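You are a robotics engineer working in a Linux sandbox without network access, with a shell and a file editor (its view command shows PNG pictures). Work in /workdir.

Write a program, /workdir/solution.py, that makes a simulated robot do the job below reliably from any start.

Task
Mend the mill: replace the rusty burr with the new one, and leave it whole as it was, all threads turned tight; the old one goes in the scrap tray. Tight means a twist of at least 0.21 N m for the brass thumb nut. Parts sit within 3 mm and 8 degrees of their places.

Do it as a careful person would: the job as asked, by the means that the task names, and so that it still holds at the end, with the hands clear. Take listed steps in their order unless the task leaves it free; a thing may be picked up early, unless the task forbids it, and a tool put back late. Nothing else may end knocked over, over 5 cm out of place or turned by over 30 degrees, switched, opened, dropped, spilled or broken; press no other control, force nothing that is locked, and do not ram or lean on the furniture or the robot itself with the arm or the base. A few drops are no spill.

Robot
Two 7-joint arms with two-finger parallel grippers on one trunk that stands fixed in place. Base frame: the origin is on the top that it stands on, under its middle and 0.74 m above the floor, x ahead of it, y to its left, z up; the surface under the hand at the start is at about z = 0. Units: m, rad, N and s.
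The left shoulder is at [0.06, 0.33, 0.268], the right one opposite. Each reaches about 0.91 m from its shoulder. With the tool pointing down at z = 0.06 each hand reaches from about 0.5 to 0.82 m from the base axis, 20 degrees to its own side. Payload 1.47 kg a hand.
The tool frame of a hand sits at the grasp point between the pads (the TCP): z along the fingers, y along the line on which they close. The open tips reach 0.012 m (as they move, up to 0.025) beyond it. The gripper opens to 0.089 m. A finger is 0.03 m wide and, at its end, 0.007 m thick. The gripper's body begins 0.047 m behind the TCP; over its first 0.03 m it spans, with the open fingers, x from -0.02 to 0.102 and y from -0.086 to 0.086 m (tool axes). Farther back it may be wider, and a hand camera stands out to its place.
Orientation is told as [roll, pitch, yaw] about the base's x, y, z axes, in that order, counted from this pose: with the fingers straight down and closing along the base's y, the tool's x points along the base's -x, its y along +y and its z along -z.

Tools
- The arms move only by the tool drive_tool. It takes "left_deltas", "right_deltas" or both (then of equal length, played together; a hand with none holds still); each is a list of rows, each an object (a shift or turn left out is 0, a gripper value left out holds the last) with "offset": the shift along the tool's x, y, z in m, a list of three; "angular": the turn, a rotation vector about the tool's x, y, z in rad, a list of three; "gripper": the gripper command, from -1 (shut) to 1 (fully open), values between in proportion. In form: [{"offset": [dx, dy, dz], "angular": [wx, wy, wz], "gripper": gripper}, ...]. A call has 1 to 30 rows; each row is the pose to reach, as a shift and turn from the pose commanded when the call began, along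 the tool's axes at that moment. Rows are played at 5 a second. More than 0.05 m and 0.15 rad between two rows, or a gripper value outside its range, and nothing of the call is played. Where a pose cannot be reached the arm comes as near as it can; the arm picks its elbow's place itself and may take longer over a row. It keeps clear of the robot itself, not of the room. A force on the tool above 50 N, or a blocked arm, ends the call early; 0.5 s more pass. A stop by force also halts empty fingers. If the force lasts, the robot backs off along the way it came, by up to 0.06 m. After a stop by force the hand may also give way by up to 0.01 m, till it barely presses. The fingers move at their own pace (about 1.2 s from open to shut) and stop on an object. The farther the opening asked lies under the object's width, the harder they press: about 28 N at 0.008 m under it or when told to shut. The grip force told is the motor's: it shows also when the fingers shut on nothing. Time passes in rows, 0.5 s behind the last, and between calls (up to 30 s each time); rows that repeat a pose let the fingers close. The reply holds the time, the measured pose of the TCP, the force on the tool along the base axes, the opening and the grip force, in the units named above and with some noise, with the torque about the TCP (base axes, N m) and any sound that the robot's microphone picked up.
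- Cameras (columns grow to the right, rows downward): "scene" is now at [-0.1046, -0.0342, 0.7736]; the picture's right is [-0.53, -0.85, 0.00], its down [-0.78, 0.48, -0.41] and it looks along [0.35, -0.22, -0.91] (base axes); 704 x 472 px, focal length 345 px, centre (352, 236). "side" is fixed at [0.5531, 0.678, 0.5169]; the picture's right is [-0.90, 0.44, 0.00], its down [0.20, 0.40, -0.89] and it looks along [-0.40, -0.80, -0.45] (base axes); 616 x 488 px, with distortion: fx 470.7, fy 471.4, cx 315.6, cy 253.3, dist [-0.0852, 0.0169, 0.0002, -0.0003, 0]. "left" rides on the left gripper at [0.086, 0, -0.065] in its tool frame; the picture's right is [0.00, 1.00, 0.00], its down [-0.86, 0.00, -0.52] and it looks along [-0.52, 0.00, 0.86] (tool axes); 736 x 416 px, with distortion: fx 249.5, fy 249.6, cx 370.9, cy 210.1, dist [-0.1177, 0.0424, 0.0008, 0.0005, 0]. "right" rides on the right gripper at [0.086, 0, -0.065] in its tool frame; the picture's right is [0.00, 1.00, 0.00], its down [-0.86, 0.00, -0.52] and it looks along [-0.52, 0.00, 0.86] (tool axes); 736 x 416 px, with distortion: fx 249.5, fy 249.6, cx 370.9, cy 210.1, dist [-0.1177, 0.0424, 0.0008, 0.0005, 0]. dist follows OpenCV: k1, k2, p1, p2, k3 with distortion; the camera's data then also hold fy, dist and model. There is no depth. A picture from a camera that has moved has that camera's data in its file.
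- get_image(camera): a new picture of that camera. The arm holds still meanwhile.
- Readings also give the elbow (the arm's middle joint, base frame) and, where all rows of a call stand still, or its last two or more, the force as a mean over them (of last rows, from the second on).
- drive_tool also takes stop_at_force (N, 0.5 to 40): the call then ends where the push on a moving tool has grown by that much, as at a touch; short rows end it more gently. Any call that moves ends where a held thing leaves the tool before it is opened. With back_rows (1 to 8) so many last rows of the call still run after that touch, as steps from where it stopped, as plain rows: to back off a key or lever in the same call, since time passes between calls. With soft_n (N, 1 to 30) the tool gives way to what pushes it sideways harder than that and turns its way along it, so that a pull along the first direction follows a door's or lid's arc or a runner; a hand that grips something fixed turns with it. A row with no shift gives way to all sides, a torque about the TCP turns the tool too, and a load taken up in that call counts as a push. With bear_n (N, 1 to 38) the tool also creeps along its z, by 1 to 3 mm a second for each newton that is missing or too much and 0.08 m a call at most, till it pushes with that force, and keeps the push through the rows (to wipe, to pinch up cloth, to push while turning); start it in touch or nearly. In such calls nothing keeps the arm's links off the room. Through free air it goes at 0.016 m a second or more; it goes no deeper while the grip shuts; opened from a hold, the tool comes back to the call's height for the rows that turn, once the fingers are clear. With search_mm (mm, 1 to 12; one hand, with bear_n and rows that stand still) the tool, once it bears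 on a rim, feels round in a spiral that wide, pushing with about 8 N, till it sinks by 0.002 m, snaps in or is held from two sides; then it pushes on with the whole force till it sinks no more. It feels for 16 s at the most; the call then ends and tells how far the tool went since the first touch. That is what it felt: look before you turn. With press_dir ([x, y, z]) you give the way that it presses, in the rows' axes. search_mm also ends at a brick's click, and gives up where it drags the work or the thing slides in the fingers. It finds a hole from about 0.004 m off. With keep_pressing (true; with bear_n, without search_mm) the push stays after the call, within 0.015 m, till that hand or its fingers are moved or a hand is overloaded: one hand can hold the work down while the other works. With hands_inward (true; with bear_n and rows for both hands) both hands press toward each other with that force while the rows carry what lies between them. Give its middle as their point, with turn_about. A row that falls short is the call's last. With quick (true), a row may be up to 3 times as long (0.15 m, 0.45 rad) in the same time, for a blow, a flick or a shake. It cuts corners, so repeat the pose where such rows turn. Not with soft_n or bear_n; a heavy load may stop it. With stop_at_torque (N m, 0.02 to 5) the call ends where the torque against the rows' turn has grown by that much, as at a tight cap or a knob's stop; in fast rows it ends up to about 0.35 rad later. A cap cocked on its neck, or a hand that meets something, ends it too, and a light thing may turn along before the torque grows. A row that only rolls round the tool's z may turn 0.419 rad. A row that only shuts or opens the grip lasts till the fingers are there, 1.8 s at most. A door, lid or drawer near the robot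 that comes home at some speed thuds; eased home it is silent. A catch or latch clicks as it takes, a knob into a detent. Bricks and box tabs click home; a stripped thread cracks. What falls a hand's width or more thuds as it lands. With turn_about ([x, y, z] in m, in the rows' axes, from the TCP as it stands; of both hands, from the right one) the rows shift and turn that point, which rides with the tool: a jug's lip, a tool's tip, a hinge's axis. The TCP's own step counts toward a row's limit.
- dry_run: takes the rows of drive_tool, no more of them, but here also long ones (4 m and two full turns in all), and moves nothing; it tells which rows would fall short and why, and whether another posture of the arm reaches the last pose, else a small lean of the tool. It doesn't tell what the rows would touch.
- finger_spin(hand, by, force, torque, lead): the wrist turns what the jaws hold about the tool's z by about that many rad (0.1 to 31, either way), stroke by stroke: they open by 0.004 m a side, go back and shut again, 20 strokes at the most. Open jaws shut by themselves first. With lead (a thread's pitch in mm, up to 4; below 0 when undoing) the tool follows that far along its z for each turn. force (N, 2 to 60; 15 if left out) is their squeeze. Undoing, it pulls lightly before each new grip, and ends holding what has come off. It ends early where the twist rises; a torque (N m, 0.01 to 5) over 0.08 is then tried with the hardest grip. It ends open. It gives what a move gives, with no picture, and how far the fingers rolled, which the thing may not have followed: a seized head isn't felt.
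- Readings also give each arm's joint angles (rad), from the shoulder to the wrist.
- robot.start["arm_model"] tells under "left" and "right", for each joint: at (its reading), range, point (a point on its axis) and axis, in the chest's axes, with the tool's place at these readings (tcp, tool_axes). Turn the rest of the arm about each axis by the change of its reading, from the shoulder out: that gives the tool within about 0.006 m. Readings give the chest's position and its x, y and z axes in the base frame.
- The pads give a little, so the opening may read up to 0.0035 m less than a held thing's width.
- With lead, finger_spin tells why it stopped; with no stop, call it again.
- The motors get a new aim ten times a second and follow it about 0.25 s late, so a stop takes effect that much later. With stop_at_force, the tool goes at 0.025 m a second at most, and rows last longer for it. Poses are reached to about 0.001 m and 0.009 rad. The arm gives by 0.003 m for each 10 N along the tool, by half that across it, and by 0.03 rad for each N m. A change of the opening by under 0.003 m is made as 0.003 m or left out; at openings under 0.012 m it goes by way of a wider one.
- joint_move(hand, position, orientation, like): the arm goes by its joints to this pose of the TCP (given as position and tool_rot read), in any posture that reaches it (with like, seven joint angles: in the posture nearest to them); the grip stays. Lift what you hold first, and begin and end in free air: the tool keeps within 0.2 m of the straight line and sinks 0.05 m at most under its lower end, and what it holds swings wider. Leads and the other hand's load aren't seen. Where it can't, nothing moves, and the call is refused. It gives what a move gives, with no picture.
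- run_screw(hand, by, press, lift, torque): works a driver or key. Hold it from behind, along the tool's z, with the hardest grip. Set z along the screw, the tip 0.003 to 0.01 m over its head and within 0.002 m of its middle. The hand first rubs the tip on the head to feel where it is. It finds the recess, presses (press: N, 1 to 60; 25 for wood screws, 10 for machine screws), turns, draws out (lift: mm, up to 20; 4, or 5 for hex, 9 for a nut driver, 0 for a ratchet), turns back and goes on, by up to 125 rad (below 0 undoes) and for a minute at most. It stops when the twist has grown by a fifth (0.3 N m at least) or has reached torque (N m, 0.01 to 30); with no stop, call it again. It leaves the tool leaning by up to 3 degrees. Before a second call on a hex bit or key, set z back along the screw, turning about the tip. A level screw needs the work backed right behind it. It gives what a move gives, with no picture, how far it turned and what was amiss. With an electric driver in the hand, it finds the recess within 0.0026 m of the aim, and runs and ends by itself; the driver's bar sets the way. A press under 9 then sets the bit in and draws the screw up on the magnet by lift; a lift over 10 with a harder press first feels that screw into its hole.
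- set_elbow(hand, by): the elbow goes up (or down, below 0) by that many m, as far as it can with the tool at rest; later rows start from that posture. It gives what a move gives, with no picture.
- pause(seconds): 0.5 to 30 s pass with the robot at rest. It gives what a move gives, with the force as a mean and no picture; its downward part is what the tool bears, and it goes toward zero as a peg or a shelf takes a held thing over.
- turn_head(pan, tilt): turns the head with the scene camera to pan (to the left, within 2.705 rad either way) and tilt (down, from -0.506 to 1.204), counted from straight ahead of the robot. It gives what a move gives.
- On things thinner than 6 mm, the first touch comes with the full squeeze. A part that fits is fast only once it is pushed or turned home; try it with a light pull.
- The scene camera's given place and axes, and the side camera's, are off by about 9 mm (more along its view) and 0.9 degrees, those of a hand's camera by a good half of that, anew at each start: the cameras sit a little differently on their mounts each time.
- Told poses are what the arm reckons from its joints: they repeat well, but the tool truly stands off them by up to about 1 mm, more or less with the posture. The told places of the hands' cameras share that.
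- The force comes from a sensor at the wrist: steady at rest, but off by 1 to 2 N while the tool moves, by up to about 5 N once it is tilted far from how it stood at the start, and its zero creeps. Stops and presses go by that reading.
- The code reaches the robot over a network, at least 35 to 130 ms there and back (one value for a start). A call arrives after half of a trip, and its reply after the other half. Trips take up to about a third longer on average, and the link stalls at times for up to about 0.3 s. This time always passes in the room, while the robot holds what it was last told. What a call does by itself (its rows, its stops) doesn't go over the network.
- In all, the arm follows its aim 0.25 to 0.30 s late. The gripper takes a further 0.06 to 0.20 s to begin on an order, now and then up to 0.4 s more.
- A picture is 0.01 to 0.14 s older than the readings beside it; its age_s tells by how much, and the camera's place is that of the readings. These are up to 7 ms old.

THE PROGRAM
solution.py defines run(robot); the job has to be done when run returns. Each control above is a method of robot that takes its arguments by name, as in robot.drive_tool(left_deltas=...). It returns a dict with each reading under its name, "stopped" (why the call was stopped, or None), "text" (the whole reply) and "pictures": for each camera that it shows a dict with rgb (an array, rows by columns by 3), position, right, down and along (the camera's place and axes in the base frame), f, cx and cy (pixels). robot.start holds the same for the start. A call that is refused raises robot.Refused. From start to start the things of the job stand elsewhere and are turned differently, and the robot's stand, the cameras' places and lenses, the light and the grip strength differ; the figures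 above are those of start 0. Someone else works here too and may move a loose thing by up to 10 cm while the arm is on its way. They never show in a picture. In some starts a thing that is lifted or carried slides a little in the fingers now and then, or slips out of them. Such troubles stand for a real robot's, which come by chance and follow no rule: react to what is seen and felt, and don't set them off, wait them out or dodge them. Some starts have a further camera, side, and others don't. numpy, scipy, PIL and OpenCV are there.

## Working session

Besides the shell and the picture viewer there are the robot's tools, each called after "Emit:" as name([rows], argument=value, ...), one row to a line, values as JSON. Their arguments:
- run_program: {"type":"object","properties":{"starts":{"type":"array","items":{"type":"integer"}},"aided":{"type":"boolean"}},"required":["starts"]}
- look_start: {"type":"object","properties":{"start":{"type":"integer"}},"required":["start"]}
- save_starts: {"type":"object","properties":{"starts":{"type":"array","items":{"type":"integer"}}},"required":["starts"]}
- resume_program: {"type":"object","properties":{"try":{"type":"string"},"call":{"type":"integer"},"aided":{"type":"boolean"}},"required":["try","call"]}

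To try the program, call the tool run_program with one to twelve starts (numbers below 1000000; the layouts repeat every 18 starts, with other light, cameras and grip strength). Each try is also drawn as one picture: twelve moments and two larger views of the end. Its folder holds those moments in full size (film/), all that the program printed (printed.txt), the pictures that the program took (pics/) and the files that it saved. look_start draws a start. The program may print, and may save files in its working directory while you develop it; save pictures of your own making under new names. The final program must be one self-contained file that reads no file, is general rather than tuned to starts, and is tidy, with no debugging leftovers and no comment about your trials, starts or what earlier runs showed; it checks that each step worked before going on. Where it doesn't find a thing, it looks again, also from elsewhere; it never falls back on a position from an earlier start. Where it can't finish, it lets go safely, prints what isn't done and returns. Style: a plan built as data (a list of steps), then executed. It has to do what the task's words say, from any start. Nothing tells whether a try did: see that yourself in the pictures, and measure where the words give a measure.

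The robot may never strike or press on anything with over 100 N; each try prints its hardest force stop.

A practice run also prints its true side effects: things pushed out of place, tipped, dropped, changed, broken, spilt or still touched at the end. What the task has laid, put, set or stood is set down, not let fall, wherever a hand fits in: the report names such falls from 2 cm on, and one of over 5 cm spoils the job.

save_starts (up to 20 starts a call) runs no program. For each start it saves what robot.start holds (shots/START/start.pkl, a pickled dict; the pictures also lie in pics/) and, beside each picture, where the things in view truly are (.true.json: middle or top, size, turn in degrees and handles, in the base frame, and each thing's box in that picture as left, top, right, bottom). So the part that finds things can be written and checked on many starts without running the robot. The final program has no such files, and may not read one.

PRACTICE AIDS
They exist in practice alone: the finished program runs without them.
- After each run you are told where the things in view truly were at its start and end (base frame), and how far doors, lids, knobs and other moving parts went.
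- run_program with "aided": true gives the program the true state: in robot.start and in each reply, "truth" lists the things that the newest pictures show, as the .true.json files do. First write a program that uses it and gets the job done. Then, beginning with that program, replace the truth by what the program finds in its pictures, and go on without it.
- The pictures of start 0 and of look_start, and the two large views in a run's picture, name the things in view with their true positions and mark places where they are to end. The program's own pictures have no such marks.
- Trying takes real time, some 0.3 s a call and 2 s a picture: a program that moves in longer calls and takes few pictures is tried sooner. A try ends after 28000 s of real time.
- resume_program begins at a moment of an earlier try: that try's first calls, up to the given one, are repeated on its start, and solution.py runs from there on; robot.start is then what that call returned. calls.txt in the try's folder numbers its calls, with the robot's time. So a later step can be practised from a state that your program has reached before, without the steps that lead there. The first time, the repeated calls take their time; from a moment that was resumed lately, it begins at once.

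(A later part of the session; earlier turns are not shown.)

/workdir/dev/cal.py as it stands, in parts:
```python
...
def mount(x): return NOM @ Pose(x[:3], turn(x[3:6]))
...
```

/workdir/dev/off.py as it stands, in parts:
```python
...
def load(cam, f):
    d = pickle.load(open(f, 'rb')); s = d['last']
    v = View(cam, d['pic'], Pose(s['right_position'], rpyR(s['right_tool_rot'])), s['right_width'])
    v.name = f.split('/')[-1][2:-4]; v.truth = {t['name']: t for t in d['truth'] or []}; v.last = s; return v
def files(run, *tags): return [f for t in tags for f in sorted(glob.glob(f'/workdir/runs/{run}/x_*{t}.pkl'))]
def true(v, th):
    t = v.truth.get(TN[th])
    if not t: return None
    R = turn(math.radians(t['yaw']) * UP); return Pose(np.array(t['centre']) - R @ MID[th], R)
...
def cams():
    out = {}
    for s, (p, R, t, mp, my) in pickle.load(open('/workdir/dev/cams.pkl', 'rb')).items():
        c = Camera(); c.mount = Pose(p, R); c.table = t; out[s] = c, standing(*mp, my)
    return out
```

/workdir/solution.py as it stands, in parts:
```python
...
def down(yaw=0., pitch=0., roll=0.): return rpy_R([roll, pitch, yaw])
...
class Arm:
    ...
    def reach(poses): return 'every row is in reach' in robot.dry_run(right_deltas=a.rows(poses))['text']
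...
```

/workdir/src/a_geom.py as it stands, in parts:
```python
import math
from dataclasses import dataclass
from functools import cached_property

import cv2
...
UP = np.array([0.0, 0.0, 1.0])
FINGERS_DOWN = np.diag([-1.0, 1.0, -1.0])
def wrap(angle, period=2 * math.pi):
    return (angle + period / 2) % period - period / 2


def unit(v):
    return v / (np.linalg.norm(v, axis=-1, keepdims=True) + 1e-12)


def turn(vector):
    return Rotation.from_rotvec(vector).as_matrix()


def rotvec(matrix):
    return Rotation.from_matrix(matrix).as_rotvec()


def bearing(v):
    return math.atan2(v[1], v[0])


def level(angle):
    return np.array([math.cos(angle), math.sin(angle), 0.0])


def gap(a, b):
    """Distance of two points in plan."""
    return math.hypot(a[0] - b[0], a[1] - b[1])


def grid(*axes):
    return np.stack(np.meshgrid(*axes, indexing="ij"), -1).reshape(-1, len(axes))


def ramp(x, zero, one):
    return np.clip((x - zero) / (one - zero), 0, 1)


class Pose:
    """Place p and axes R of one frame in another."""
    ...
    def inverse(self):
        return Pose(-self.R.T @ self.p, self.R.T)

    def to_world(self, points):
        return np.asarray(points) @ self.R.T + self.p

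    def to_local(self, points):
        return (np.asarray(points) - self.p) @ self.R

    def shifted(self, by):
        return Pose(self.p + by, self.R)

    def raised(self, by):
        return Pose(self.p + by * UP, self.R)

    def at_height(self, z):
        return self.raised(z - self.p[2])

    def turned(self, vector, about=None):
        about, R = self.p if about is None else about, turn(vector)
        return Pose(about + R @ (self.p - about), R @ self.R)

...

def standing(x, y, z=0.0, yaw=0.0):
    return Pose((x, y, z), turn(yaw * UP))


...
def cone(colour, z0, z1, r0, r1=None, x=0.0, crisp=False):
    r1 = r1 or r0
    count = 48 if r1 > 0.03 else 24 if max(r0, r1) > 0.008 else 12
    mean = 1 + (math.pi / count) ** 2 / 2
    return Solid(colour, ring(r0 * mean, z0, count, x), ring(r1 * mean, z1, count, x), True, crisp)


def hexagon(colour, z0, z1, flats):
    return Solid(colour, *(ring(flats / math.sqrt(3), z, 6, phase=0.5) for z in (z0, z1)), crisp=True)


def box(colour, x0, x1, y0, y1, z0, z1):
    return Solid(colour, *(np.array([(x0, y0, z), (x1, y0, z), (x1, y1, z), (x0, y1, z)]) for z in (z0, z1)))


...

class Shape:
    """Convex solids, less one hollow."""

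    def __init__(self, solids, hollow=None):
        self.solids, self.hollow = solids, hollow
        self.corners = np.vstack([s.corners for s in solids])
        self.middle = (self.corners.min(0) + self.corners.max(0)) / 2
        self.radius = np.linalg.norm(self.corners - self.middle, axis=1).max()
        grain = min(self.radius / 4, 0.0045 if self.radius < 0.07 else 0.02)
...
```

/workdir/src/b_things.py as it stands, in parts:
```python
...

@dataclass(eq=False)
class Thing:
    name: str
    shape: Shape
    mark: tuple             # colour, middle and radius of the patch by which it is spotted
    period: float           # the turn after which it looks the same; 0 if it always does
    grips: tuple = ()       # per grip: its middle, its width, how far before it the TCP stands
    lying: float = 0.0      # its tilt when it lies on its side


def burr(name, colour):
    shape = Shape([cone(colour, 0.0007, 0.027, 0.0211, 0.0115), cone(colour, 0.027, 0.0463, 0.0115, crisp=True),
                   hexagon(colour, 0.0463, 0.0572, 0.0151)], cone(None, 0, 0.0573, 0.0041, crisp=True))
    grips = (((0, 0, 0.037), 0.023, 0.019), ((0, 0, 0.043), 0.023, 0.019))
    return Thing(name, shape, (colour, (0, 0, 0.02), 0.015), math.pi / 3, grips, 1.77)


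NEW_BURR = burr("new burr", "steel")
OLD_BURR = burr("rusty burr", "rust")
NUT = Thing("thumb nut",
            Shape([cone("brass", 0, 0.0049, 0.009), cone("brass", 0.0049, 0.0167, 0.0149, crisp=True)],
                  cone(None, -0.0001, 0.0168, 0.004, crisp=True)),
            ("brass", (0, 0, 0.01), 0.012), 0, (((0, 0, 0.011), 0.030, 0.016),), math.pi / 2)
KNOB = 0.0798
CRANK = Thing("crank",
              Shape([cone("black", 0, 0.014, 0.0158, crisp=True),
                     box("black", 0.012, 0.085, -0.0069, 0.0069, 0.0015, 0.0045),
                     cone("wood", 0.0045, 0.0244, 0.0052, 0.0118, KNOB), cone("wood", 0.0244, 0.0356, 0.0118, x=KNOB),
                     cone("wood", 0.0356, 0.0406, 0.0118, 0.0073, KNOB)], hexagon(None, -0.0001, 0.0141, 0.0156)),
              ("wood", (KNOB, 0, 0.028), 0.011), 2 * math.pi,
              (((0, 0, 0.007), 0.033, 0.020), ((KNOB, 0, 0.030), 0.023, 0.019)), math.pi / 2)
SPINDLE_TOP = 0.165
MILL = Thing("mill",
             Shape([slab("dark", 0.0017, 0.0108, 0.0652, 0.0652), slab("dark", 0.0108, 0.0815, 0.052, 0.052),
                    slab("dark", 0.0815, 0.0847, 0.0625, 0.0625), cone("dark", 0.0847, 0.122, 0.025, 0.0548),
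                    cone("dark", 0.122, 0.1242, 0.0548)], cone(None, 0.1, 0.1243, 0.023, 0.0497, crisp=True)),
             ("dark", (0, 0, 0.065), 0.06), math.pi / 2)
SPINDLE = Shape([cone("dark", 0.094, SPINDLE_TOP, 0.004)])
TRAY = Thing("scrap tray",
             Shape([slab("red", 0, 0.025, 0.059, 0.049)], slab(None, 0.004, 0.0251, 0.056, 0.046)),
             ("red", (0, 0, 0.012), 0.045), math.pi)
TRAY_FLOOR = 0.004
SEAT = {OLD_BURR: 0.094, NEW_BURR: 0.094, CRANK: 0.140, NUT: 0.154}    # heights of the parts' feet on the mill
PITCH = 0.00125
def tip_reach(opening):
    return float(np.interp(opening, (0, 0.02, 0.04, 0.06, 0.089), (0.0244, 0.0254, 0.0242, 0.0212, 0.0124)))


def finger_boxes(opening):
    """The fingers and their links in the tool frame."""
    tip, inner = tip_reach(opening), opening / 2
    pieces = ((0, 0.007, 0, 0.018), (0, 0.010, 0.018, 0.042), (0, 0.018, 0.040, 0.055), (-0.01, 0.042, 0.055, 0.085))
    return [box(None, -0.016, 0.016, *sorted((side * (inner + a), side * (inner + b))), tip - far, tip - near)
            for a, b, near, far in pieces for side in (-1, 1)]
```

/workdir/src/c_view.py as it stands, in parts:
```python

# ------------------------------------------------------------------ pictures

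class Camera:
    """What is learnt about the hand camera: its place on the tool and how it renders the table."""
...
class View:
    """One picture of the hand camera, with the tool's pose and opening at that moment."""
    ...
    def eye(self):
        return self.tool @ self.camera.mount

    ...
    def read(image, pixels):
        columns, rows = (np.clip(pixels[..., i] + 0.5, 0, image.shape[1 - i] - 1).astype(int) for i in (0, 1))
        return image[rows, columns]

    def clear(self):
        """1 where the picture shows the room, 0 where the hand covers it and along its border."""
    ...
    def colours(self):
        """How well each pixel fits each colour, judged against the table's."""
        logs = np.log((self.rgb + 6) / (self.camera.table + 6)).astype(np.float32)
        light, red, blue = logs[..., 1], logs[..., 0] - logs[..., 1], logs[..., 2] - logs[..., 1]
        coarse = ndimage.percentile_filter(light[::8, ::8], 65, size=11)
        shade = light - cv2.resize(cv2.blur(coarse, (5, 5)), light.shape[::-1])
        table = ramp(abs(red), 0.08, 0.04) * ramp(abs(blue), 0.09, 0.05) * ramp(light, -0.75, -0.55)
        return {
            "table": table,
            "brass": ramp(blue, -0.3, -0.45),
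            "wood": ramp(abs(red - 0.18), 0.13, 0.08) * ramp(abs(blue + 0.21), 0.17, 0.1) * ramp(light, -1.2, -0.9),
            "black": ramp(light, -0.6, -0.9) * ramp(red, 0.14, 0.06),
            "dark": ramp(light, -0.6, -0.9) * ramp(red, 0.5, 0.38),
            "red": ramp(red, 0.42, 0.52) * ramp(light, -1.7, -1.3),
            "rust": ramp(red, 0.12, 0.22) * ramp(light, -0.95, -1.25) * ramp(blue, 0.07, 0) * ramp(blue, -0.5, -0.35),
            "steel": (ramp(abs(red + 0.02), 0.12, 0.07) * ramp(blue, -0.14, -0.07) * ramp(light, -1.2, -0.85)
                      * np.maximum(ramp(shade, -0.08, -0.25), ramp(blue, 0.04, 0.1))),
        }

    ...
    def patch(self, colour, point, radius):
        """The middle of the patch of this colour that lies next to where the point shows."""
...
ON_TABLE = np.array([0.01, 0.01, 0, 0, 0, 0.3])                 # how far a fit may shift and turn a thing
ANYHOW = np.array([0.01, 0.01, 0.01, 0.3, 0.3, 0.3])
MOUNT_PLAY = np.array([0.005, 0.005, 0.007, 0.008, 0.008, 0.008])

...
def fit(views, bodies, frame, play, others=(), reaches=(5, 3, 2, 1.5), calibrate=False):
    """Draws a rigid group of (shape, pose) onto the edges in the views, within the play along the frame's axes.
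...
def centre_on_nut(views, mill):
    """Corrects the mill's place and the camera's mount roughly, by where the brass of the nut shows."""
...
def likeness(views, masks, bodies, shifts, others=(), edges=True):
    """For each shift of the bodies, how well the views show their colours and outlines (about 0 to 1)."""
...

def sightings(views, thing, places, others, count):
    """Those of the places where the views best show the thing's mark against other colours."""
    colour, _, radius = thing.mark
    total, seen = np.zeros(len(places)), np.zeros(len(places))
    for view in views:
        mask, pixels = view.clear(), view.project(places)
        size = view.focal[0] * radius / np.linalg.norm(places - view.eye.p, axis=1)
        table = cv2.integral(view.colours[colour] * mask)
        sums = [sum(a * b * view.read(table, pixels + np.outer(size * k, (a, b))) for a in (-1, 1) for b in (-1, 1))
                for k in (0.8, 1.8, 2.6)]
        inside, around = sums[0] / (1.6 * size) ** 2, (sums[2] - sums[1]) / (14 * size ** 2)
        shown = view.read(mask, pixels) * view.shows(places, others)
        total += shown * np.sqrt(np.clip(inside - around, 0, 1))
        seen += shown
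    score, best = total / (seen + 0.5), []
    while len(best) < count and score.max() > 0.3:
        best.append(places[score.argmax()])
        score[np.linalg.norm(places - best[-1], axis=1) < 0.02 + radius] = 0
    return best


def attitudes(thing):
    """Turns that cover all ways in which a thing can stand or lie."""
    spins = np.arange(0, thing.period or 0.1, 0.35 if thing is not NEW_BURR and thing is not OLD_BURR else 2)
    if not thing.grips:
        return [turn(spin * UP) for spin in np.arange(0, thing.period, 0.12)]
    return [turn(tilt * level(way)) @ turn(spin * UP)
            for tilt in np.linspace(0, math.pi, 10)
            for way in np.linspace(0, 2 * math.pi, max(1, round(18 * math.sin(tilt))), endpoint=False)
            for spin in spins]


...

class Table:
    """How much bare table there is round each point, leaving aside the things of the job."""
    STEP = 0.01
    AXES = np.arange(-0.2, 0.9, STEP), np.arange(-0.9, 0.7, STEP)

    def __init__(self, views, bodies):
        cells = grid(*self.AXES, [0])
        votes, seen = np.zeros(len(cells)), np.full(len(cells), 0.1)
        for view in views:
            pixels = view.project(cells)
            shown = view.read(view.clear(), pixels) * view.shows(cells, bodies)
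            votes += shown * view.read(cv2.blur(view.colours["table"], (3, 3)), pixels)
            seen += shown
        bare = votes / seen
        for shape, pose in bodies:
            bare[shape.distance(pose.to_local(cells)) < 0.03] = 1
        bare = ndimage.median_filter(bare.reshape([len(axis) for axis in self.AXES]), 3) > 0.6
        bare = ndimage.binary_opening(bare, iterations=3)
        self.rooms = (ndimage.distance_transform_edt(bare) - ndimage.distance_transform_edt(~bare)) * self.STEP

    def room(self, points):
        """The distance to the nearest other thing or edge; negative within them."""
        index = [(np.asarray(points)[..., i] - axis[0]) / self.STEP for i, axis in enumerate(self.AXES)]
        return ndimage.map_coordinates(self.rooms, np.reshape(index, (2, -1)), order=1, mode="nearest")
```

View /workdir/v/m.png

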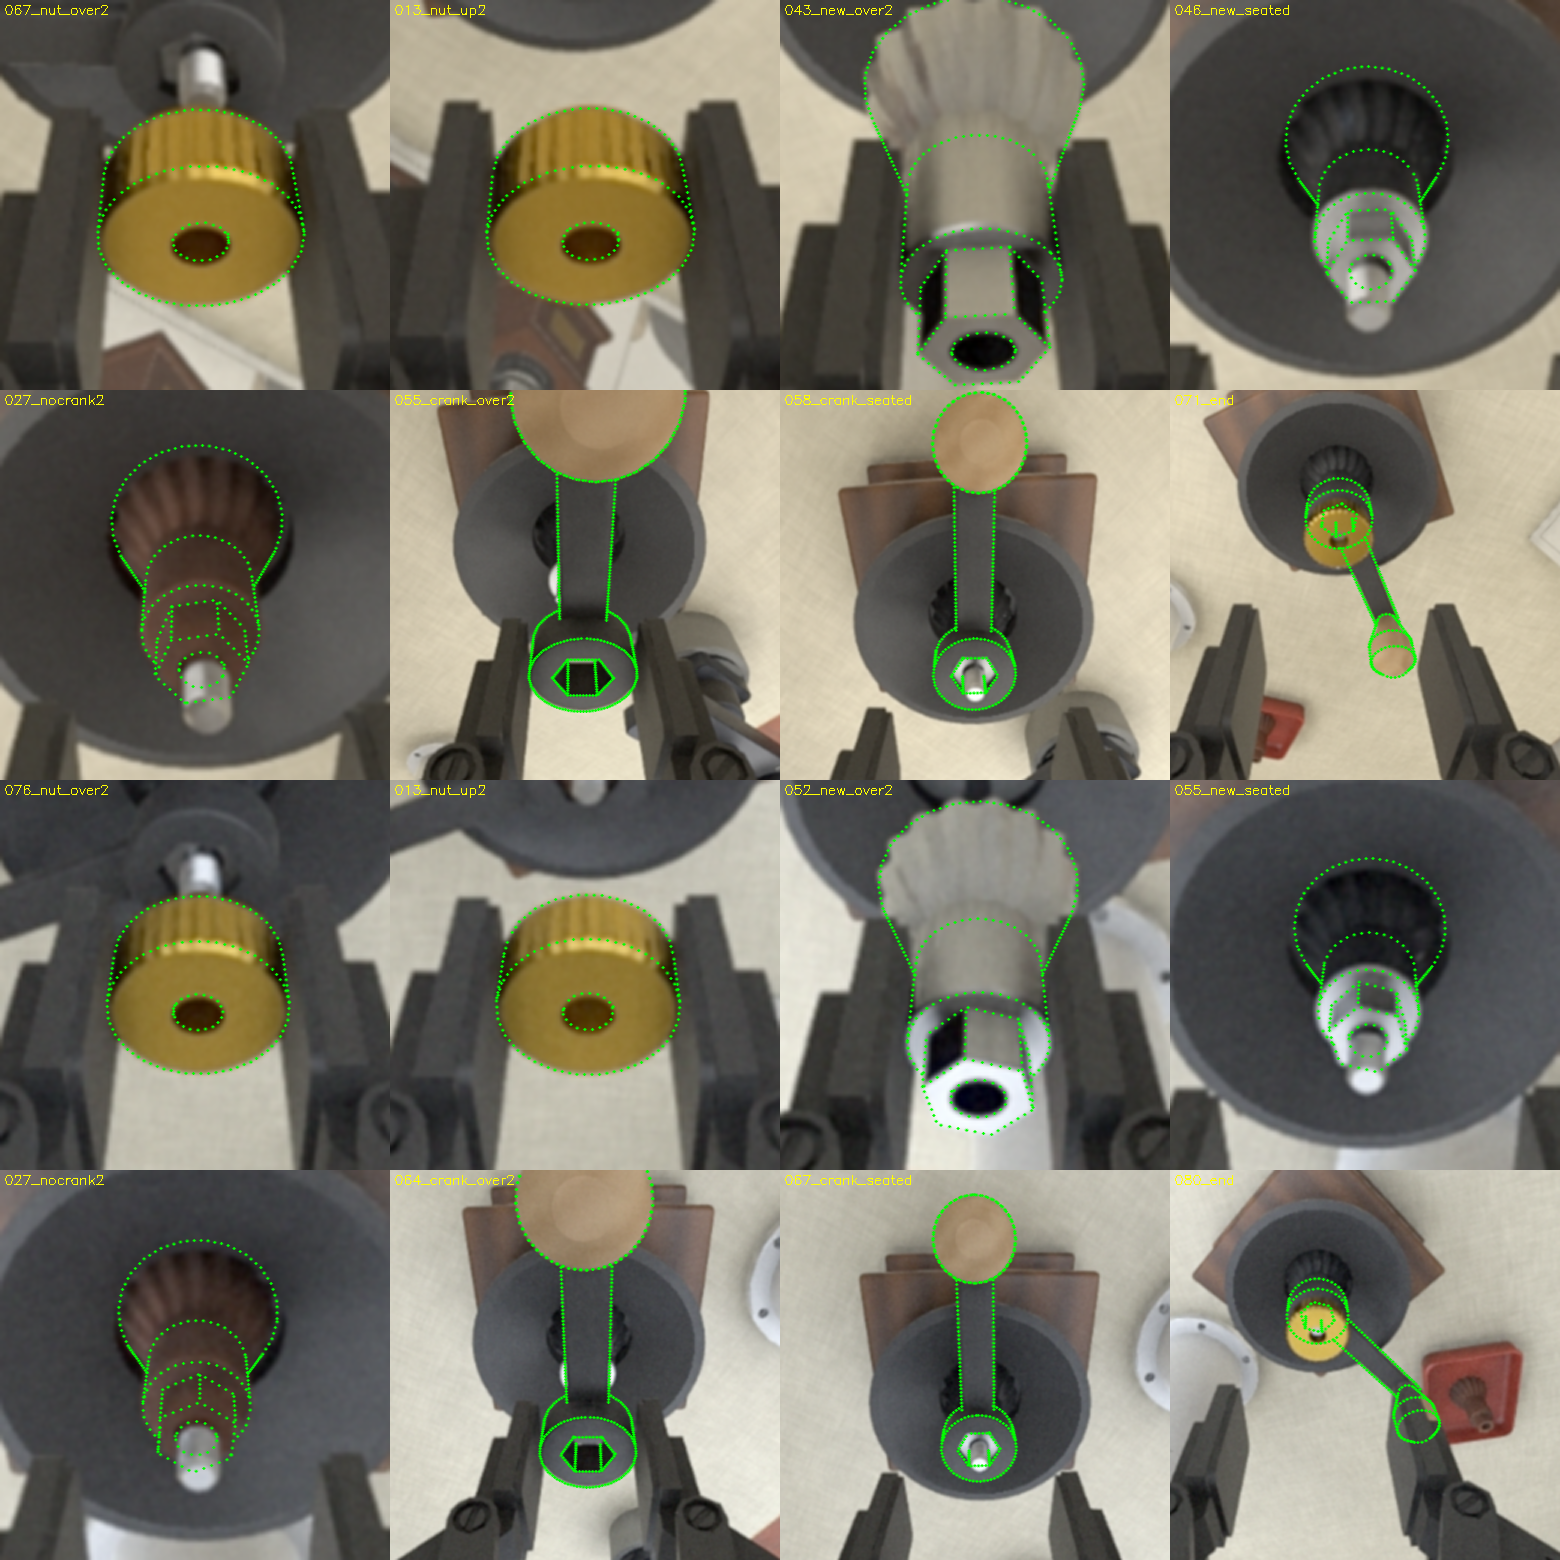

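```bash
cd /workdir; python3 - <<'E'
import pickle,numpy as np
np.set_printoptions(precision=3,suppress=True)
s=pickle.load(open('shots/0/start.pkl','rb')); m=s['arm_model']['right']
print(m.keys() if isinstance(m,dict) else type(m))
A=np.array(m['tool_axes']); t=np.array(m['tcp'])
for j in m['joints']: print(j['at'],j['range'],(np.array(j['point'])-t)@A.T,np.array(j['axis'])@A.T)
print(A)
E
grep -h -B1 -A3 "left the tool" runs/012_start{1,3,15}/log.txt | cut -c1-260 | head -50; grep -h -A14 "nut_on " runs/012_start0/log.txt | cut -c1-220; tail -12 runs/012_start0/log.txt | cut -c1-260
```

```text
dict_keys(['at', 'range', 'point', 'axis', 'slides', 'tcp', 'tool_axes'])
  SEE 29 old_grip old [0.292, 0.072, 0.123] rel [-1, 0, 28] yaw -88.0 relyaw 32 tilt 0 w 0.0231
[158.8] touch e=[  0.3  -0.1 -51.8] p=[0.2933, 0.0719, 0.1782] r=[-0.004, -0.002, -2.096] F=[-0.1, 0.0, -1.8] T=[0.0, -0.01, 0.01] w=0.0148 gf=27.8 q37=0.557,0.019 stopped in row 3 (right hand): the held thing left the tool; the comma
  SEE 30 old_up old [0.293, 0.072, 0.129] rel [0, 0, 49] yaw -90.0 relyaw 30 tilt 0 w 0.0148
--
  SEE 41 new_up2 new [0.308, -0.008, 0.222] rel [0, 0, 28] yaw 117.0 relyaw -58 tilt 0 w 0.0231
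[212.9]  e=[-0.1  0.7  0.4] p=[0.1879, 0.0167, 0.2504] r=[0.004, 0.002, -1.639] F=[-0.1, -0.1, 0.0] T=[0.01, -0.01, 0.0] w=0.0 gf=12.2 q37=0.435,-0.436 stopped in row 13 (right hand): the held thing left the tool; the comm
  SEE 42 new_over new [0.223, 0.004, 0.132] rel [-11, 35, 119] yaw -117.0 relyaw -23 tilt 67 w 0.0
  SEE 42 new_over mill [0.188, 0.016, 0.083] rel [-1, -1, 167] yaw -92.0 relyaw 2 tilt 0 w 0.0
[214.2]  e=[-0.7  0.1 -0.2] p=[0.1522, 0.0288, 0.2298] r=[0.003, 0.0, -1.642] F=[-0.7, 0.0, 0.1] T=[0.0, -0.08, 0.02] w=0.0 gf=22.8 q37=0.504,-0.351 
--
crank psi 2.972322953104401
[245.3]  e=[   3.6 -118.8   -0.5] p=[0.3638, -0.3279, 0.2495] r=[0.0, 0.003, 1.679] F=[-0.6, -0.2, 0.3] T=[0.03, -0.08, 0.01] w=0.0 gf=11.0 q37=0.194,1.361 stopped in row 7 (right hand): the held thing left the tool; the comma
  SEE 54 crank_over crank [0.44, -0.311, 0.015] rel [-9, -78, 234] yaw -9.0 relyaw -105 tilt 90 w 0.0
  SEE 54 crank_over mill [0.188, 0.015, 0.083] rel [-360, 138, 165] yaw -91.0 relyaw 173 tilt 0 w 0.0
[248.3]  e=[-0.4  0.4 -0.1] p=[0.1494, -0.0075, 0.1999] r=[-0.002, 0.003, 1.676] F=[-0.3, -0.3, 0.2] T=[0.04, -0.04, 0.02] w=0.0 gf=20.0 q37=0.976,2.171 
--
  SEE 40 new_up new [0.393, 0.186, 0.059] rel [-1, 0, 27] yaw -109.0 relyaw 14 tilt 0 w 0.0232
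[196.4]  e=[ 0.1  0.  -0.2] p=[0.3941, 0.186, 0.2498] r=[-0.005, 0.003, -2.148] F=[-0.4, 0.1, 0.2] T=[-0.01, -0.05, 0.01] w=0.0 gf=21.7 q37=0.449,0.129 stopped in row 5 (right hand): the held thing left the tool; the comma
  SEE 41 new_up2 new [0.396, 0.184, 0.029] rel [-1, 4, 221] yaw -96.0 relyaw 27 tilt 0 w 0.0
[198.9]  e=[ 0.1  0.4 -0.2] p=[0.3961, 0.1844, 0.2498] r=[-0.004, 0.003, -2.148] F=[-0.3, 0.3, 0.2] T=[-0.05, -0.03, 0.01] w=0.0493 gf=0.1 q37=0.447,0.124 
  SEE 42 new_far new [0.396, 0.184, 0.029] rel [-1, 1, 221] yaw -96.0 relyaw 27 tilt 0 w 0.0493
--
  SEE 59 crank_up crank [0.386, -0.391, 0.051] rel [39, -1, 6] yaw -129.0 relyaw -180 tilt 0 w 0.0333
[241.1]  e=[ -0.5  -0.  -30. ] p=[0.4097, -0.3601, 0.22] r=[-0.002, -0.004, 0.89] F=[-0.1, -0.5, -0.6] T=[0.09, 0.0, 0.01] w=0.0 gf=15.0 q37=0.147,2.107 stopped in row 5 (right hand): the held thing left the tool; the comma
  SEE 60 crank_up2 crank [0.43, -0.356, 0.016] rel [-15, -13, 204] yaw -153.0 relyaw 156 tilt 81 w 0.0
[247.9]  e=[-0.1  0.1  0.4] p=[0.4642, -0.3384, 0.2504] r=[0.001, -0.005, -2.672] F=[-0.3, 0.0, 0.1] T=[0.0, -0.04, 0.01] w=0.0496 gf=0.2 q37=-0.141,-0.456 
  SEE 61 crank_far crank [0.43, -0.356, 0.016] rel [-37, 0, 235] yaw -153.0 relyaw 0 tilt 81 w 0.0496
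  SEE 68 nut_on nut [0.199, -0.071, 0.172] rel [0, 0, 19] yaw -92.0 relyaw -129 tilt 0 w 0.0296
[267.6] bear e=[-0.3  0.4 -2.6] p=[0.1987, -0.0706, 0.1881] r=[-0.002, 0.002, 0.642] F=[-0.7, -1.3, 2.5] T=[-0.06, 0.12, 0.0] w=0.0296 gf=27.6 q37=0.031,-2.721 
[272.1] roll e=[-1.   0.6  0. ] p=[0.198, -0.0704, 0.1871] r=[0.002, -0.003, 1.517] F=[-2.9, 0.6, 3.5] T=[-0.01, 0.28, 0.02] w=0.0291 gf=27.8 q37=0.922,2.023 
  SEE 69 nut_started nut [0.198, -0.071, 0.169] rel [1, 0, 18] yaw -44.0 relyaw -131 tilt 0 w 0.0291
[273.5] pull e=[-1.   0.6 -4. ] p=[0.198, -0.0704, 0.1871] r=[0.002, -0.003, 1.514] F=[0.4, 0.7, 0.2] T=[-0.05, 0.15, -0.03] w=0.0291 gf=27.7 q37=0.922,2.025 stopped in row 3 (right hand): the force on the tool changed b
[274.3]  e=[-1.   0.6  0. ] p=[0.198, -0.0704, 0.1871] r=[0.002, -0.004, 1.522] F=[-2.4, 1.9, 0.3] T=[-0.07, 0.1, -0.02] w=0.0291 gf=27.8 q37=0.92,2.018 
[275.5] grip e=[0.1 0.  0. ] p=[0.1991, -0.071, 0.1871] r=[0.002, -0.004, 1.522] F=[0.6, 0.4, -0.3] T=[-0.07, 0.09, -0.01] w=0.0392 gf=0.1 q37=0.92,2.014 
[278.9] roll e=[0.4 0.2 0. ] p=[0.1994, -0.0708, 0.1871] r=[0.002, 0.0, 0.644] F=[0.5, 0.6, -0.1] T=[-0.09, 0.07, 0.01] w=0.0392 gf=0.0 q37=-0.035,-2.691 
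[280.3] grip e=[ 0.   0.6 -0.1] p=[0.199, -0.0704, 0.187] r=[0.004, 0.0, 0.642] F=[-1.0, 2.5, -0.1] T=[-0.08, 0.09, -0.01] w=0.0296 gf=28.2 q37=-0.035,-2.69 
[284.5] roll e=[-0.9  0.6 -0.1] p=[0.1981, -0.0704, 0.1859] r=[0.002, -0.005, 1.518] F=[-3.1, 0.6, 1.6] T=[-0.08, 0.15, 0.02] w=0.0291 gf=28.2 q37=0.918,2.026 
[285.8] grip e=[ 0.   0.  -0.3] p=[0.199, -0.071, 0.1857] r=[-0.005, 0.0, 1.527] F=[0.6, 0.4, -0.2] T=[-0.07, 0.1, 0.0] w=0.0403 gf=0.1 q37=0.922,2.021 
[289.2] roll e=[-0.1 -0.1 -0.2] p=[0.1989, -0.0711, 0.1858] r=[0.002, -0.002, 0.642] F=[0.6, 0.4, -0.1] T=[-0.06, 0.09, -0.01] w=0.0403 gf=0.1 q37=-0.035,-2.688 
[290.6] grip e=[-0.3  0.2 -0. ] p=[0.1987, -0.0708, 0.186] r=[0.004, -0.002, 0.641] F=[-0.7, 2.3, 0.2] T=[-0.06, 0.09, 0.0] w=0.0301 gf=28.1 q37=-0.033,-2.686 
[294.0] roll e=[-1.   0.6 -0.1] p=[0.198, -0.0704, 0.1849] r=[0.001, -0.002, 1.522] F=[-2.3, 1.5, 1.5] T=[-0.04, 0.2, 0.02] w=0.0301 gf=27.5 q37=0.92,2.028 
[295.6] grip e=[-0.9  0.6 -0.1] p=[0.1981, -0.0704, 0.1849] r=[0.002, -0.002, 1.517] F=[0.9, 0.4, -0.1] T=[-0.06, 0.14, 0.0] w=0.04 gf=0.0 q37=0.92,2.033 
  SEE 70 nut_seat mill [0.198, -0.071, 0.083] rel [0, 0, 97] yaw -47.0 relyaw -137 tilt 0 w 0.0296
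STROKES 5 -2.651827652463388
[351.7] grip e=[-0.9  0.3  0. ] p=[0.1981, -0.0707, 0.1804] r=[0.003, -0.002, 1.578] F=[0.9, 0.3, 0.0] T=[-0.04, 0.14, -0.01] w=0.0397 gf=0.1 q37=0.909,1.998 
[354.3] roll e=[-0.4  0.  -0.4] p=[0.1986, -0.071, 0.18] r=[0.0, 0.002, -1.054] F=[1.0, 0.5, 0.0] T=[-0.09, 0.16, 0.0] w=0.0397 gf=0.0 q37=0.262,-1.155 
[355.8] grip e=[-0.9  0.2 -0.1] p=[0.1981, -0.0708, 0.1803] r=[-0.002, 0.002, -1.056] F=[-1.0, -0.4, 0.2] T=[-0.09, 0.2, 0.0] w=0.0296 gf=27.4 q37=0.264,-1.154 
[360.8] roll e=[-0.9  0.2  0. ] p=[0.1981, -0.0708, 0.1802] r=[-0.002, 0.002, -1.225] F=[0.8, 0.4, 0.2] T=[-0.05, 0.14, 0.03] w=0.0296 gf=27.1 q37=0.297,-1.002 stopped in row 10 (right hand): the torque grew by the amount asked; t
   >> ["right joints allow a turn about the tool's z of: [4.887, -3.316]", 'head pan, tilt: [-0.553, 1.147]', 'stopped in row 10 (right hand): the torque grew by the amount asked; the commanded pose is now the measured one']
[362.1] grip e=[-0.9  0.2  0. ] p=[0.1981, -0.0708, 0.1802] r=[-0.002, 0.002, -1.225] F=[1.0, 0.3, 0.1] T=[-0.05, 0.14, -0.01] w=0.0496 gf=0.1 q37=0.297,-1.002 
  SEE 71 end nut [0.198, -0.071, 0.162] rel [0, 0, 88] yaw -105.0 relyaw -35 tilt 0 w 0.0496
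  SEE 71 end crank [0.224, -0.099, 0.161] rel [-35, 15, 89] yaw -48.0 relyaw 22 tilt 0 w 0.0496
  SEE 71 end new [0.198, -0.071, 0.123] rel [0, 0, 127] yaw 10.0 relyaw 80 tilt 0 w 0.0496
  SEE 71 end mill [0.198, -0.071, 0.083] rel [0, 0, 167] yaw -47.0 relyaw 23 tilt 0 w 0.0496Traceback (most recent call last):
  File "<stdin>", line 6, in <module>
KeyError: 'joints'
```

```bash
cd /workdir; python3 - <<'E'
import pickle,numpy as np
np.set_printoptions(precision=3,suppress=True)
s=pickle.load(open('shots/0/start.pkl','rb')); m=s['arm_model']['right']
A=np.array(m['tool_axes']); t=np.array(m['tcp'])
for a,r,p,x in zip(m['at'],m['range'],m['point'],m['axis']): print(a,r,(np.array(p)-t)@A.T,np.array(x)@A.T)
print(A)
E
tail -30 runs/012_start3/printed.txt | cut -c1-400; grep -h "allow a turn" runs/012_start*/log.txt | cut -c1-90
```

```text
-1.07914 [-3.05433, 3.05433] [0.318 0.193 0.128] [-0.001  0.    -1.   ]
-0.37053 [-2.02458, 2.05949] [0.318 0.193 0.128] [-0.881  0.473  0.   ]
0.40806 [-3.05433, 3.05433] [ 0.368  0.287 -0.145] [ 0.171  0.319 -0.932]
1.89002 [-0.05236, 3.15905] [ 0.328  0.257 -0.162] [-0.634  0.76   0.144]
0.14469 [-3.05433, 3.05433] [ 0.059  0.048 -0.247] [-0.77  -0.638 -0.023]
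1.59349 [-1.65806, 3.10669] [ 0.059  0.048 -0.247] [-0.638  0.77  -0.   ]
2.45009 [-3.05433, 3.05433] [ 0.   -0.   -0.15] [0. 0. 1.]
[[-1.     0.001 -0.001]
 [ 0.001  1.     0.   ]
 [ 0.001  0.    -1.   ]]
done
   >> ["right joints allow a turn about the tool's z of: [4.887, -3.316]", 'head pan, tilt
   >> ["right joints allow a turn about the tool's z of: [4.887, -3.316]", 'stopped in row
   >> ["right joints allow a turn about the tool's z of: [3.84, -2.094]", 'stopped in row 
   >> ["right joints allow a turn about the tool's z of: [4.538, -3.316]", 'head pan, tilt
   >> ["right joints allow a turn about the tool's z of: [3.84, -3.142]", 'the right tool 
   >> ["right joints allow a turn about the tool's z of: [4.538, -3.142]", 'stopped in row
   >> ["right joints allow a turn about the tool's z of: [1.396, -5.585]", 'the right tool
   >> ["right joints allow a turn about the tool's z of: [3.84, -3.142]", 'head pan, tilt:
   >> ["right joints allow a turn about the tool's z of: [4.538, -2.269]", 'stopped in row
   >> ["right joints allow a turn about the tool's z of: [4.712, -3.491]", 'stopped in row
   >> ["right joints allow a turn about the tool's z of: [4.014, -4.363]", 'the right tool
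   >> ["right joints allow a turn about the tool's z of: [3.84, -3.491]", 'stopped in row 
   >> ["right joints allow a turn about the tool's z of: [3.491, -2.094]", 'stopped in row
```

```bash
cd /workdir; export OMP_NUM_THREADS=1
python3 - <<'E'
s=open('src/a_geom.py').read()
s=s.replace("from functools import cached_property\n","from functools import cached_property, lru_cache\n")
s=s.replace('''class Shape:''','''def lattice(solid, step):
    """Points all through a box, its corners included."""
    return grid(*(np.linspace(a, b, 2 + int((b - a) / step)) for a, b in zip(solid.corners[0], solid.corners[6])))


class Shape:''')
s=s.replace('''    def turned(self''','''    def advanced(self, by):
        return Pose(self.p + by * self.R[:, 2], self.R)

    def turned(self''')
s=s.replace('''def bearing(v):''','''def between(a, b):
    """The least turn that takes direction a to direction b."""
    return unit(np.cross(a, b)) * math.acos(np.clip(a @ b, -1, 1))


def bearing(v):''')
s=s.replace('''def standing(''','''def apart(a, b):
    """The distance and the angle between two poses."""
    return np.linalg.norm(a.p - b.p), np.linalg.norm(rotvec(a.R.T @ b.R))


def standing(''')
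open('src/a_geom.py','w').write(s)

s=open('src/b_things.py').read()
a=s.index("@dataclass(eq=False)"); b=s.index("SPINDLE_TOP = ")
s=s[:a]+'''@dataclass(eq=False)
class Grip:
    middle: tuple
    width: float
    bite: float             # how far the fingertips reach past its middle
    across: tuple = None    # the line on which the fingers must close, if it matters


@dataclass(eq=False)
class Thing:
    name: str
    shape: Shape
    mark: tuple             # colour, middle and radius of the patch by which it is spotted
    period: float           # the turn after which it looks the same; 0 if it always does
    grips: tuple = ()
    lying: float = 0.0      # its tilt when it lies on its side

    @property
    def pivot(self):
        return self.grips[0].middle if self.grips else self.shape.middle


def burr(name, colour, mark):
    shape = Shape([cone(colour, 0.0007, 0.027, 0.0211, 0.0115), cone(colour, 0.027, 0.0463, 0.0115, crisp=True),
                   hexagon(colour, 0.0463, 0.0572, 0.0151)], cone(None, 0, 0.0573, 0.0041, crisp=True))
    return Thing(name, shape, (mark, (0, 0, 0.02), 0.015), math.pi / 3, (Grip((0, 0, 0.040), 0.023, 0.009),), 1.77)


NEW_BURR = burr("new burr", "grey", "steel")
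OLD_BURR = burr("rusty burr", "rust", "rust")
NUT = Thing("thumb nut",
            Shape([cone("brass", 0, 0.0049, 0.009), cone("brass", 0.0049, 0.0167, 0.0149, crisp=True)],
                  cone(None, -0.0001, 0.0168, 0.004, crisp=True)),
            ("brass", (0, 0, 0.01), 0.012), 0, (Grip((0, 0, 0.011), 0.030, 0.009),), math.pi / 2)
KNOB = 0.0798
CRANK = Thing("crank",
              Shape([cone("black", 0, 0.014, 0.0158, crisp=True),
                     box("black", 0.012, 0.085, -0.0069, 0.0069, 0.0015, 0.0045),
                     cone("wood", 0.0045, 0.0244, 0.0052, 0.0118, KNOB), cone("wood", 0.0244, 0.0356, 0.0118, x=KNOB),
                     cone("wood", 0.0356, 0.0406, 0.0118, 0.0073, KNOB)], hexagon(None, -0.0001, 0.0141, 0.0156)),
              ("wood", (KNOB, 0, 0.028), 0.011), 2 * math.pi,
              (Grip((0, 0, 0.007), 0.033, 0.005, (0, 1, 0)), Grip((KNOB, 0, 0.028), 0.023, 0.011, (1, 0, 0))),
              math.pi / 2)
'''+s[b:]
s+='''

WRIST = np.vstack([lattice(solid, 0.02) for solid in (box(None, -0.02, 0.104, -0.045, 0.045, -0.11, -0.047),
                                                      box(None, -0.04, 0.04, -0.065, 0.065, -0.15, -0.077),
                                                      box(None, -0.055, 0.055, -0.055, 0.055, -0.29, -0.15))])


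@lru_cache
def finger_points(opening):
    boxes = finger_boxes(opening)
    return np.vstack([lattice(solid, 0.006 if k < 4 else 0.012) for k, solid in enumerate(boxes)])
'''
open('src/b_things.py','w').write(s)

s=open('src/c_view.py').read()
a=s.index('        table = ramp(abs(red), 0.08'); b=s.index('            "brass"')
s=s[:a]+'''        neutral = ramp(abs(red + 0.02), 0.12, 0.07) * ramp(blue, -0.14, -0.07)
        steel = neutral * ramp(light, -1.2, -0.85) * np.maximum(ramp(shade, -0.08, -0.25), ramp(blue, 0.04, 0.1))
        return {
            "table": ramp(abs(red), 0.08, 0.04) * ramp(abs(blue), 0.09, 0.05) * ramp(light, -0.75, -0.55),
'''+s[b:]
a=s.index('            "steel": ('); b=s.index('        }\n',a)
s=s[:a]+'''            "steel": steel,
            "grey": np.maximum(steel, 0.6 * neutral),
'''+s[b:]
s=s.replace('''MOUNT_PLAY =''','''IN_HAND = np.array([0.008, 0.0005, 0.008, 0.01, 0.1, 0.1])
ON_SPINDLE = np.array([0.001, 0.001, 0.005, 0.03, 0.1, 0.3])
MOUNT_PLAY =''')
a=s.index('def attitudes'); b=s.index('class Table')
s=s[:a]+'''def shortlist(views, bodies, seeds, shifts, count, others=(), edges=True):
    """The seed poses that are most like the views, each at its best shift."""
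    masks = [view.clear() for view in views]
    scores = [likeness(views, masks, bodies(seed), shifts, others, edges) for seed in seeds]
    best = sorted(range(len(seeds)), key=lambda k: -scores[k].max())[:count]
    return [seeds[k].shifted(shifts[scores[k].argmax()]) for k in best]


def best_fit(views, thing, seeds, play, others, axes=None):
    """Fits the thing from each seed; returns the pose that edges and colours bear out best, and how well."""
    masks, found = [view.clear() for view in views], []
    for seed in seeds:
        pose, quality = fit(views, thing.body(seed), Pose(seed.to_world(thing.pivot), axes), play, others)
        colour = likeness(views, masks, thing.body(pose), np.zeros((1, 3)), others, edges=False)[0]
        found.append((pose, quality * math.sqrt(colour)))
    return max(found, key=lambda pair: pair[1])


def track(views, thing, pose, play, others, axes=np.eye(3)):
    """Measures a thing that should be near this pose, within the play along the axes."""
    spin = 0.35 if thing.period == math.pi / 3 else 0.06
    shifts = grid(*(np.arange(-4, 5) * 0.25 * p if p > 0.002 else [0] for p in play[:3])) @ axes.T
    turns = grid([0], np.array([0, -0.1, 0.1] if play[4] else [0]), np.array([0, -spin, spin] if thing.period else [0]))
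    seeds = [pose.turned(axes @ by, pose.to_world(thing.pivot)) for by in turns]
    return best_fit(views, thing, shortlist(views, thing.body, seeds, shifts, 3), play, others, axes)


def attitudes(thing):
    """Turns that cover all the ways in which a thing can stand or lie."""
    if not thing.grips:
        return [turn(spin * UP) for spin in np.arange(0, thing.period, 0.12)]
    return [turn(tilt * level(way)) @ turn(spin * UP)
            for tilt in np.linspace(0, math.pi, 11)
            for way in np.linspace(0, 2 * math.pi, max(1, round(20 * math.sin(tilt))), endpoint=False)
            for spin in (np.arange(0, 2 * math.pi, 0.32) if thing is CRANK else [0])]


def recognise(views, thing, place, others):
    """Measures a thing whose mark was sighted near the place, however it lies."""
    step = max(0.003, thing.shape.radius / 20)
    coarse, fine = (grid(s, s, s if thing.grips else [0]) for s in (np.arange(-1, 2) * 3 * step, np.arange(-4, 5) * step))
    seeds = [Pose(place - R @ thing.mark[1], R) for R in attitudes(thing)]
    seeds = shortlist(views, thing.body, seeds, coarse, 150, edges=False)
    seeds = shortlist(views, thing.body, seeds, fine, 8)
    return best_fit(views, thing, seeds, ANYHOW if thing.grips else ON_TABLE, others)


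def whole_mill(pose):
    return MILL.body(pose) + CRANK.body(pose.raised(SEAT[CRANK])) + NUT.body(pose.raised(SEAT[NUT]))


def spot_mill(views):
    """The rough pose of the mill with its crank and nut on, or None."""
    places = sightings(views, MILL, table_places(MILL.mark[1][2], 0.008), (), 3)
    seeds = [standing(x, y, 0, yaw) for x, y, _ in places for yaw in np.arange(0, 2 * math.pi, 0.15)]
    steps = np.arange(-8, 9) * 0.005
    return next(iter(shortlist(views, whole_mill, seeds, grid(steps, steps, [0]), 1, edges=False)), None)


'''+s[b:]
s=s.replace('''def sightings(''','''def table_places(z, step):
    return grid(np.arange(-0.1, 0.75, step), np.arange(-0.85, 0.5, step), [z])


def sightings(''')
open('src/c_view.py','w').write(s)
s=open('src/b_things.py').read()
s=s.replace('''self.shape.middle

''','''self.shape.middle

    def body(self, pose):
        return [(self.shape, pose)]

''',1)
open('src/b_things.py','w').write(s)
E
cat > src/d_arm.py <<'E'


# ------------------------------------------------------------------ moving an arm

SHOULDERS = {"left": np.array([0.06, 0.33, 0.0]), "right": np.array([0.06, -0.33, 0.0])}
SHOULDER = SHOULDERS["right"]


class Setback(Exception):
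    """Something did not go as planned; the step can be taken up again."""


def to_polar(tool, shoulder=SHOULDER):
    """Radius, azimuth, height, twist and lean of a tool; at twist 0 its camera is on the side away from the shoulder."""
    azimuth, lean = bearing(tool.p - shoulder), between(-UP, tool.R[:, 2])
    twist = wrap(bearing(turn(-lean) @ tool.R[:, 0]) - azimuth)
    return np.array([gap(tool.p, shoulder), azimuth, tool.p[2], twist, *(turn(-azimuth * UP) @ lean)[:2]])


def from_polar(radius, azimuth, z, twist, lean_x=0.0, lean_y=0.0, shoulder=SHOULDER):
    R = turn(azimuth * UP) @ turn([lean_x, lean_y, 0]) @ turn((twist + math.pi) * UP) @ FINGERS_DOWN
    return Pose(shoulder + radius * level(azimuth) + z * UP, R)


def plumb(x, y, z, twist):
    return from_polar(gap((x, y), SHOULDER), bearing(np.array([x, y]) - SHOULDER[:2]), z, twist)


def straight(start, goal, step=0.04, angle_step=0.14):
    distance, angle = apart(start, goal)
    count, by = max(1, math.ceil(distance / step), math.ceil(angle / angle_step)), rotvec(start.R.T @ goal.R)
    return [Pose(start.p + (goal.p - start.p) * k / count, start.R @ turn(by * k / count)) for k in range(1, count + 1)]


class Arm:
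    def __init__(self, robot, hand):
        self.robot, self.hand, self.shoulder = robot, hand, SHOULDERS[hand]
        self.hold = None        # the width of what it carries
        self.note(robot.start)
        self.aim = self.tool

    def note(self, reply):
        R = Rotation.from_euler("xyz", reply[self.hand + "_tool_rot"]).as_matrix() @ FINGERS_DOWN
        self.tool = Pose(reply[self.hand + "_position"], R)
        self.opening = reply[self.hand + "_width"]
        wrist = reply[self.hand + "_joint angles"][6] * (1 if self.hand == "left" else -1)
        self.twist = wrist + wrap(to_polar(self.tool, self.shoulder)[3] - wrist)

    def rows(self, poses):
        steps = [self.aim.inverse() @ pose for pose in poses]
        return [{"offset": step.p.tolist(), "angular": rotvec(step.R).tolist()} for step in steps]

    def drive(self, rows, **options):
        """Plays rows; tells whether one of the stops among the options ended them."""
        goal = self.aim @ Pose(rows[-1].get("offset", (0, 0, 0)), turn(rows[-1].get("angular", (0, 0, 0))))
        reply = self.robot.drive_tool(**{self.hand + "_deltas": rows}, **options)
        self.note(reply)
        stopped, (distance, angle) = reply["stopped"], apart(self.tool, goal)
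        self.aim = self.tool if stopped or distance > 0.001 or angle > 0.012 else goal
        if self.hold and (abs(self.opening - self.hold) > 0.003 or "left the tool" in (stopped or "")):
            raise Setback("the part slipped in the fingers")
        if not options and (stopped or distance > 0.005 or angle > 0.06):
            raise Setback(stopped or "the hand fell short of its aim")
        return bool(stopped)

    def follow(self, poses, **options):
        """Goes through the poses, in calls of at most 30 rows and less than half a turn."""
        while poses:
            count = 1
            while count < min(30, len(poses)) and apart(self.aim, poses[count])[1] < 2.9:
                count += 1
            if self.drive(self.rows(poses[:count]), **options):
                return True
            poses = poses[count:]
        return False

    def line(self, goal):
        self.follow(straight(self.aim, goal))

    def touch(self, goal, force, step=0.003):
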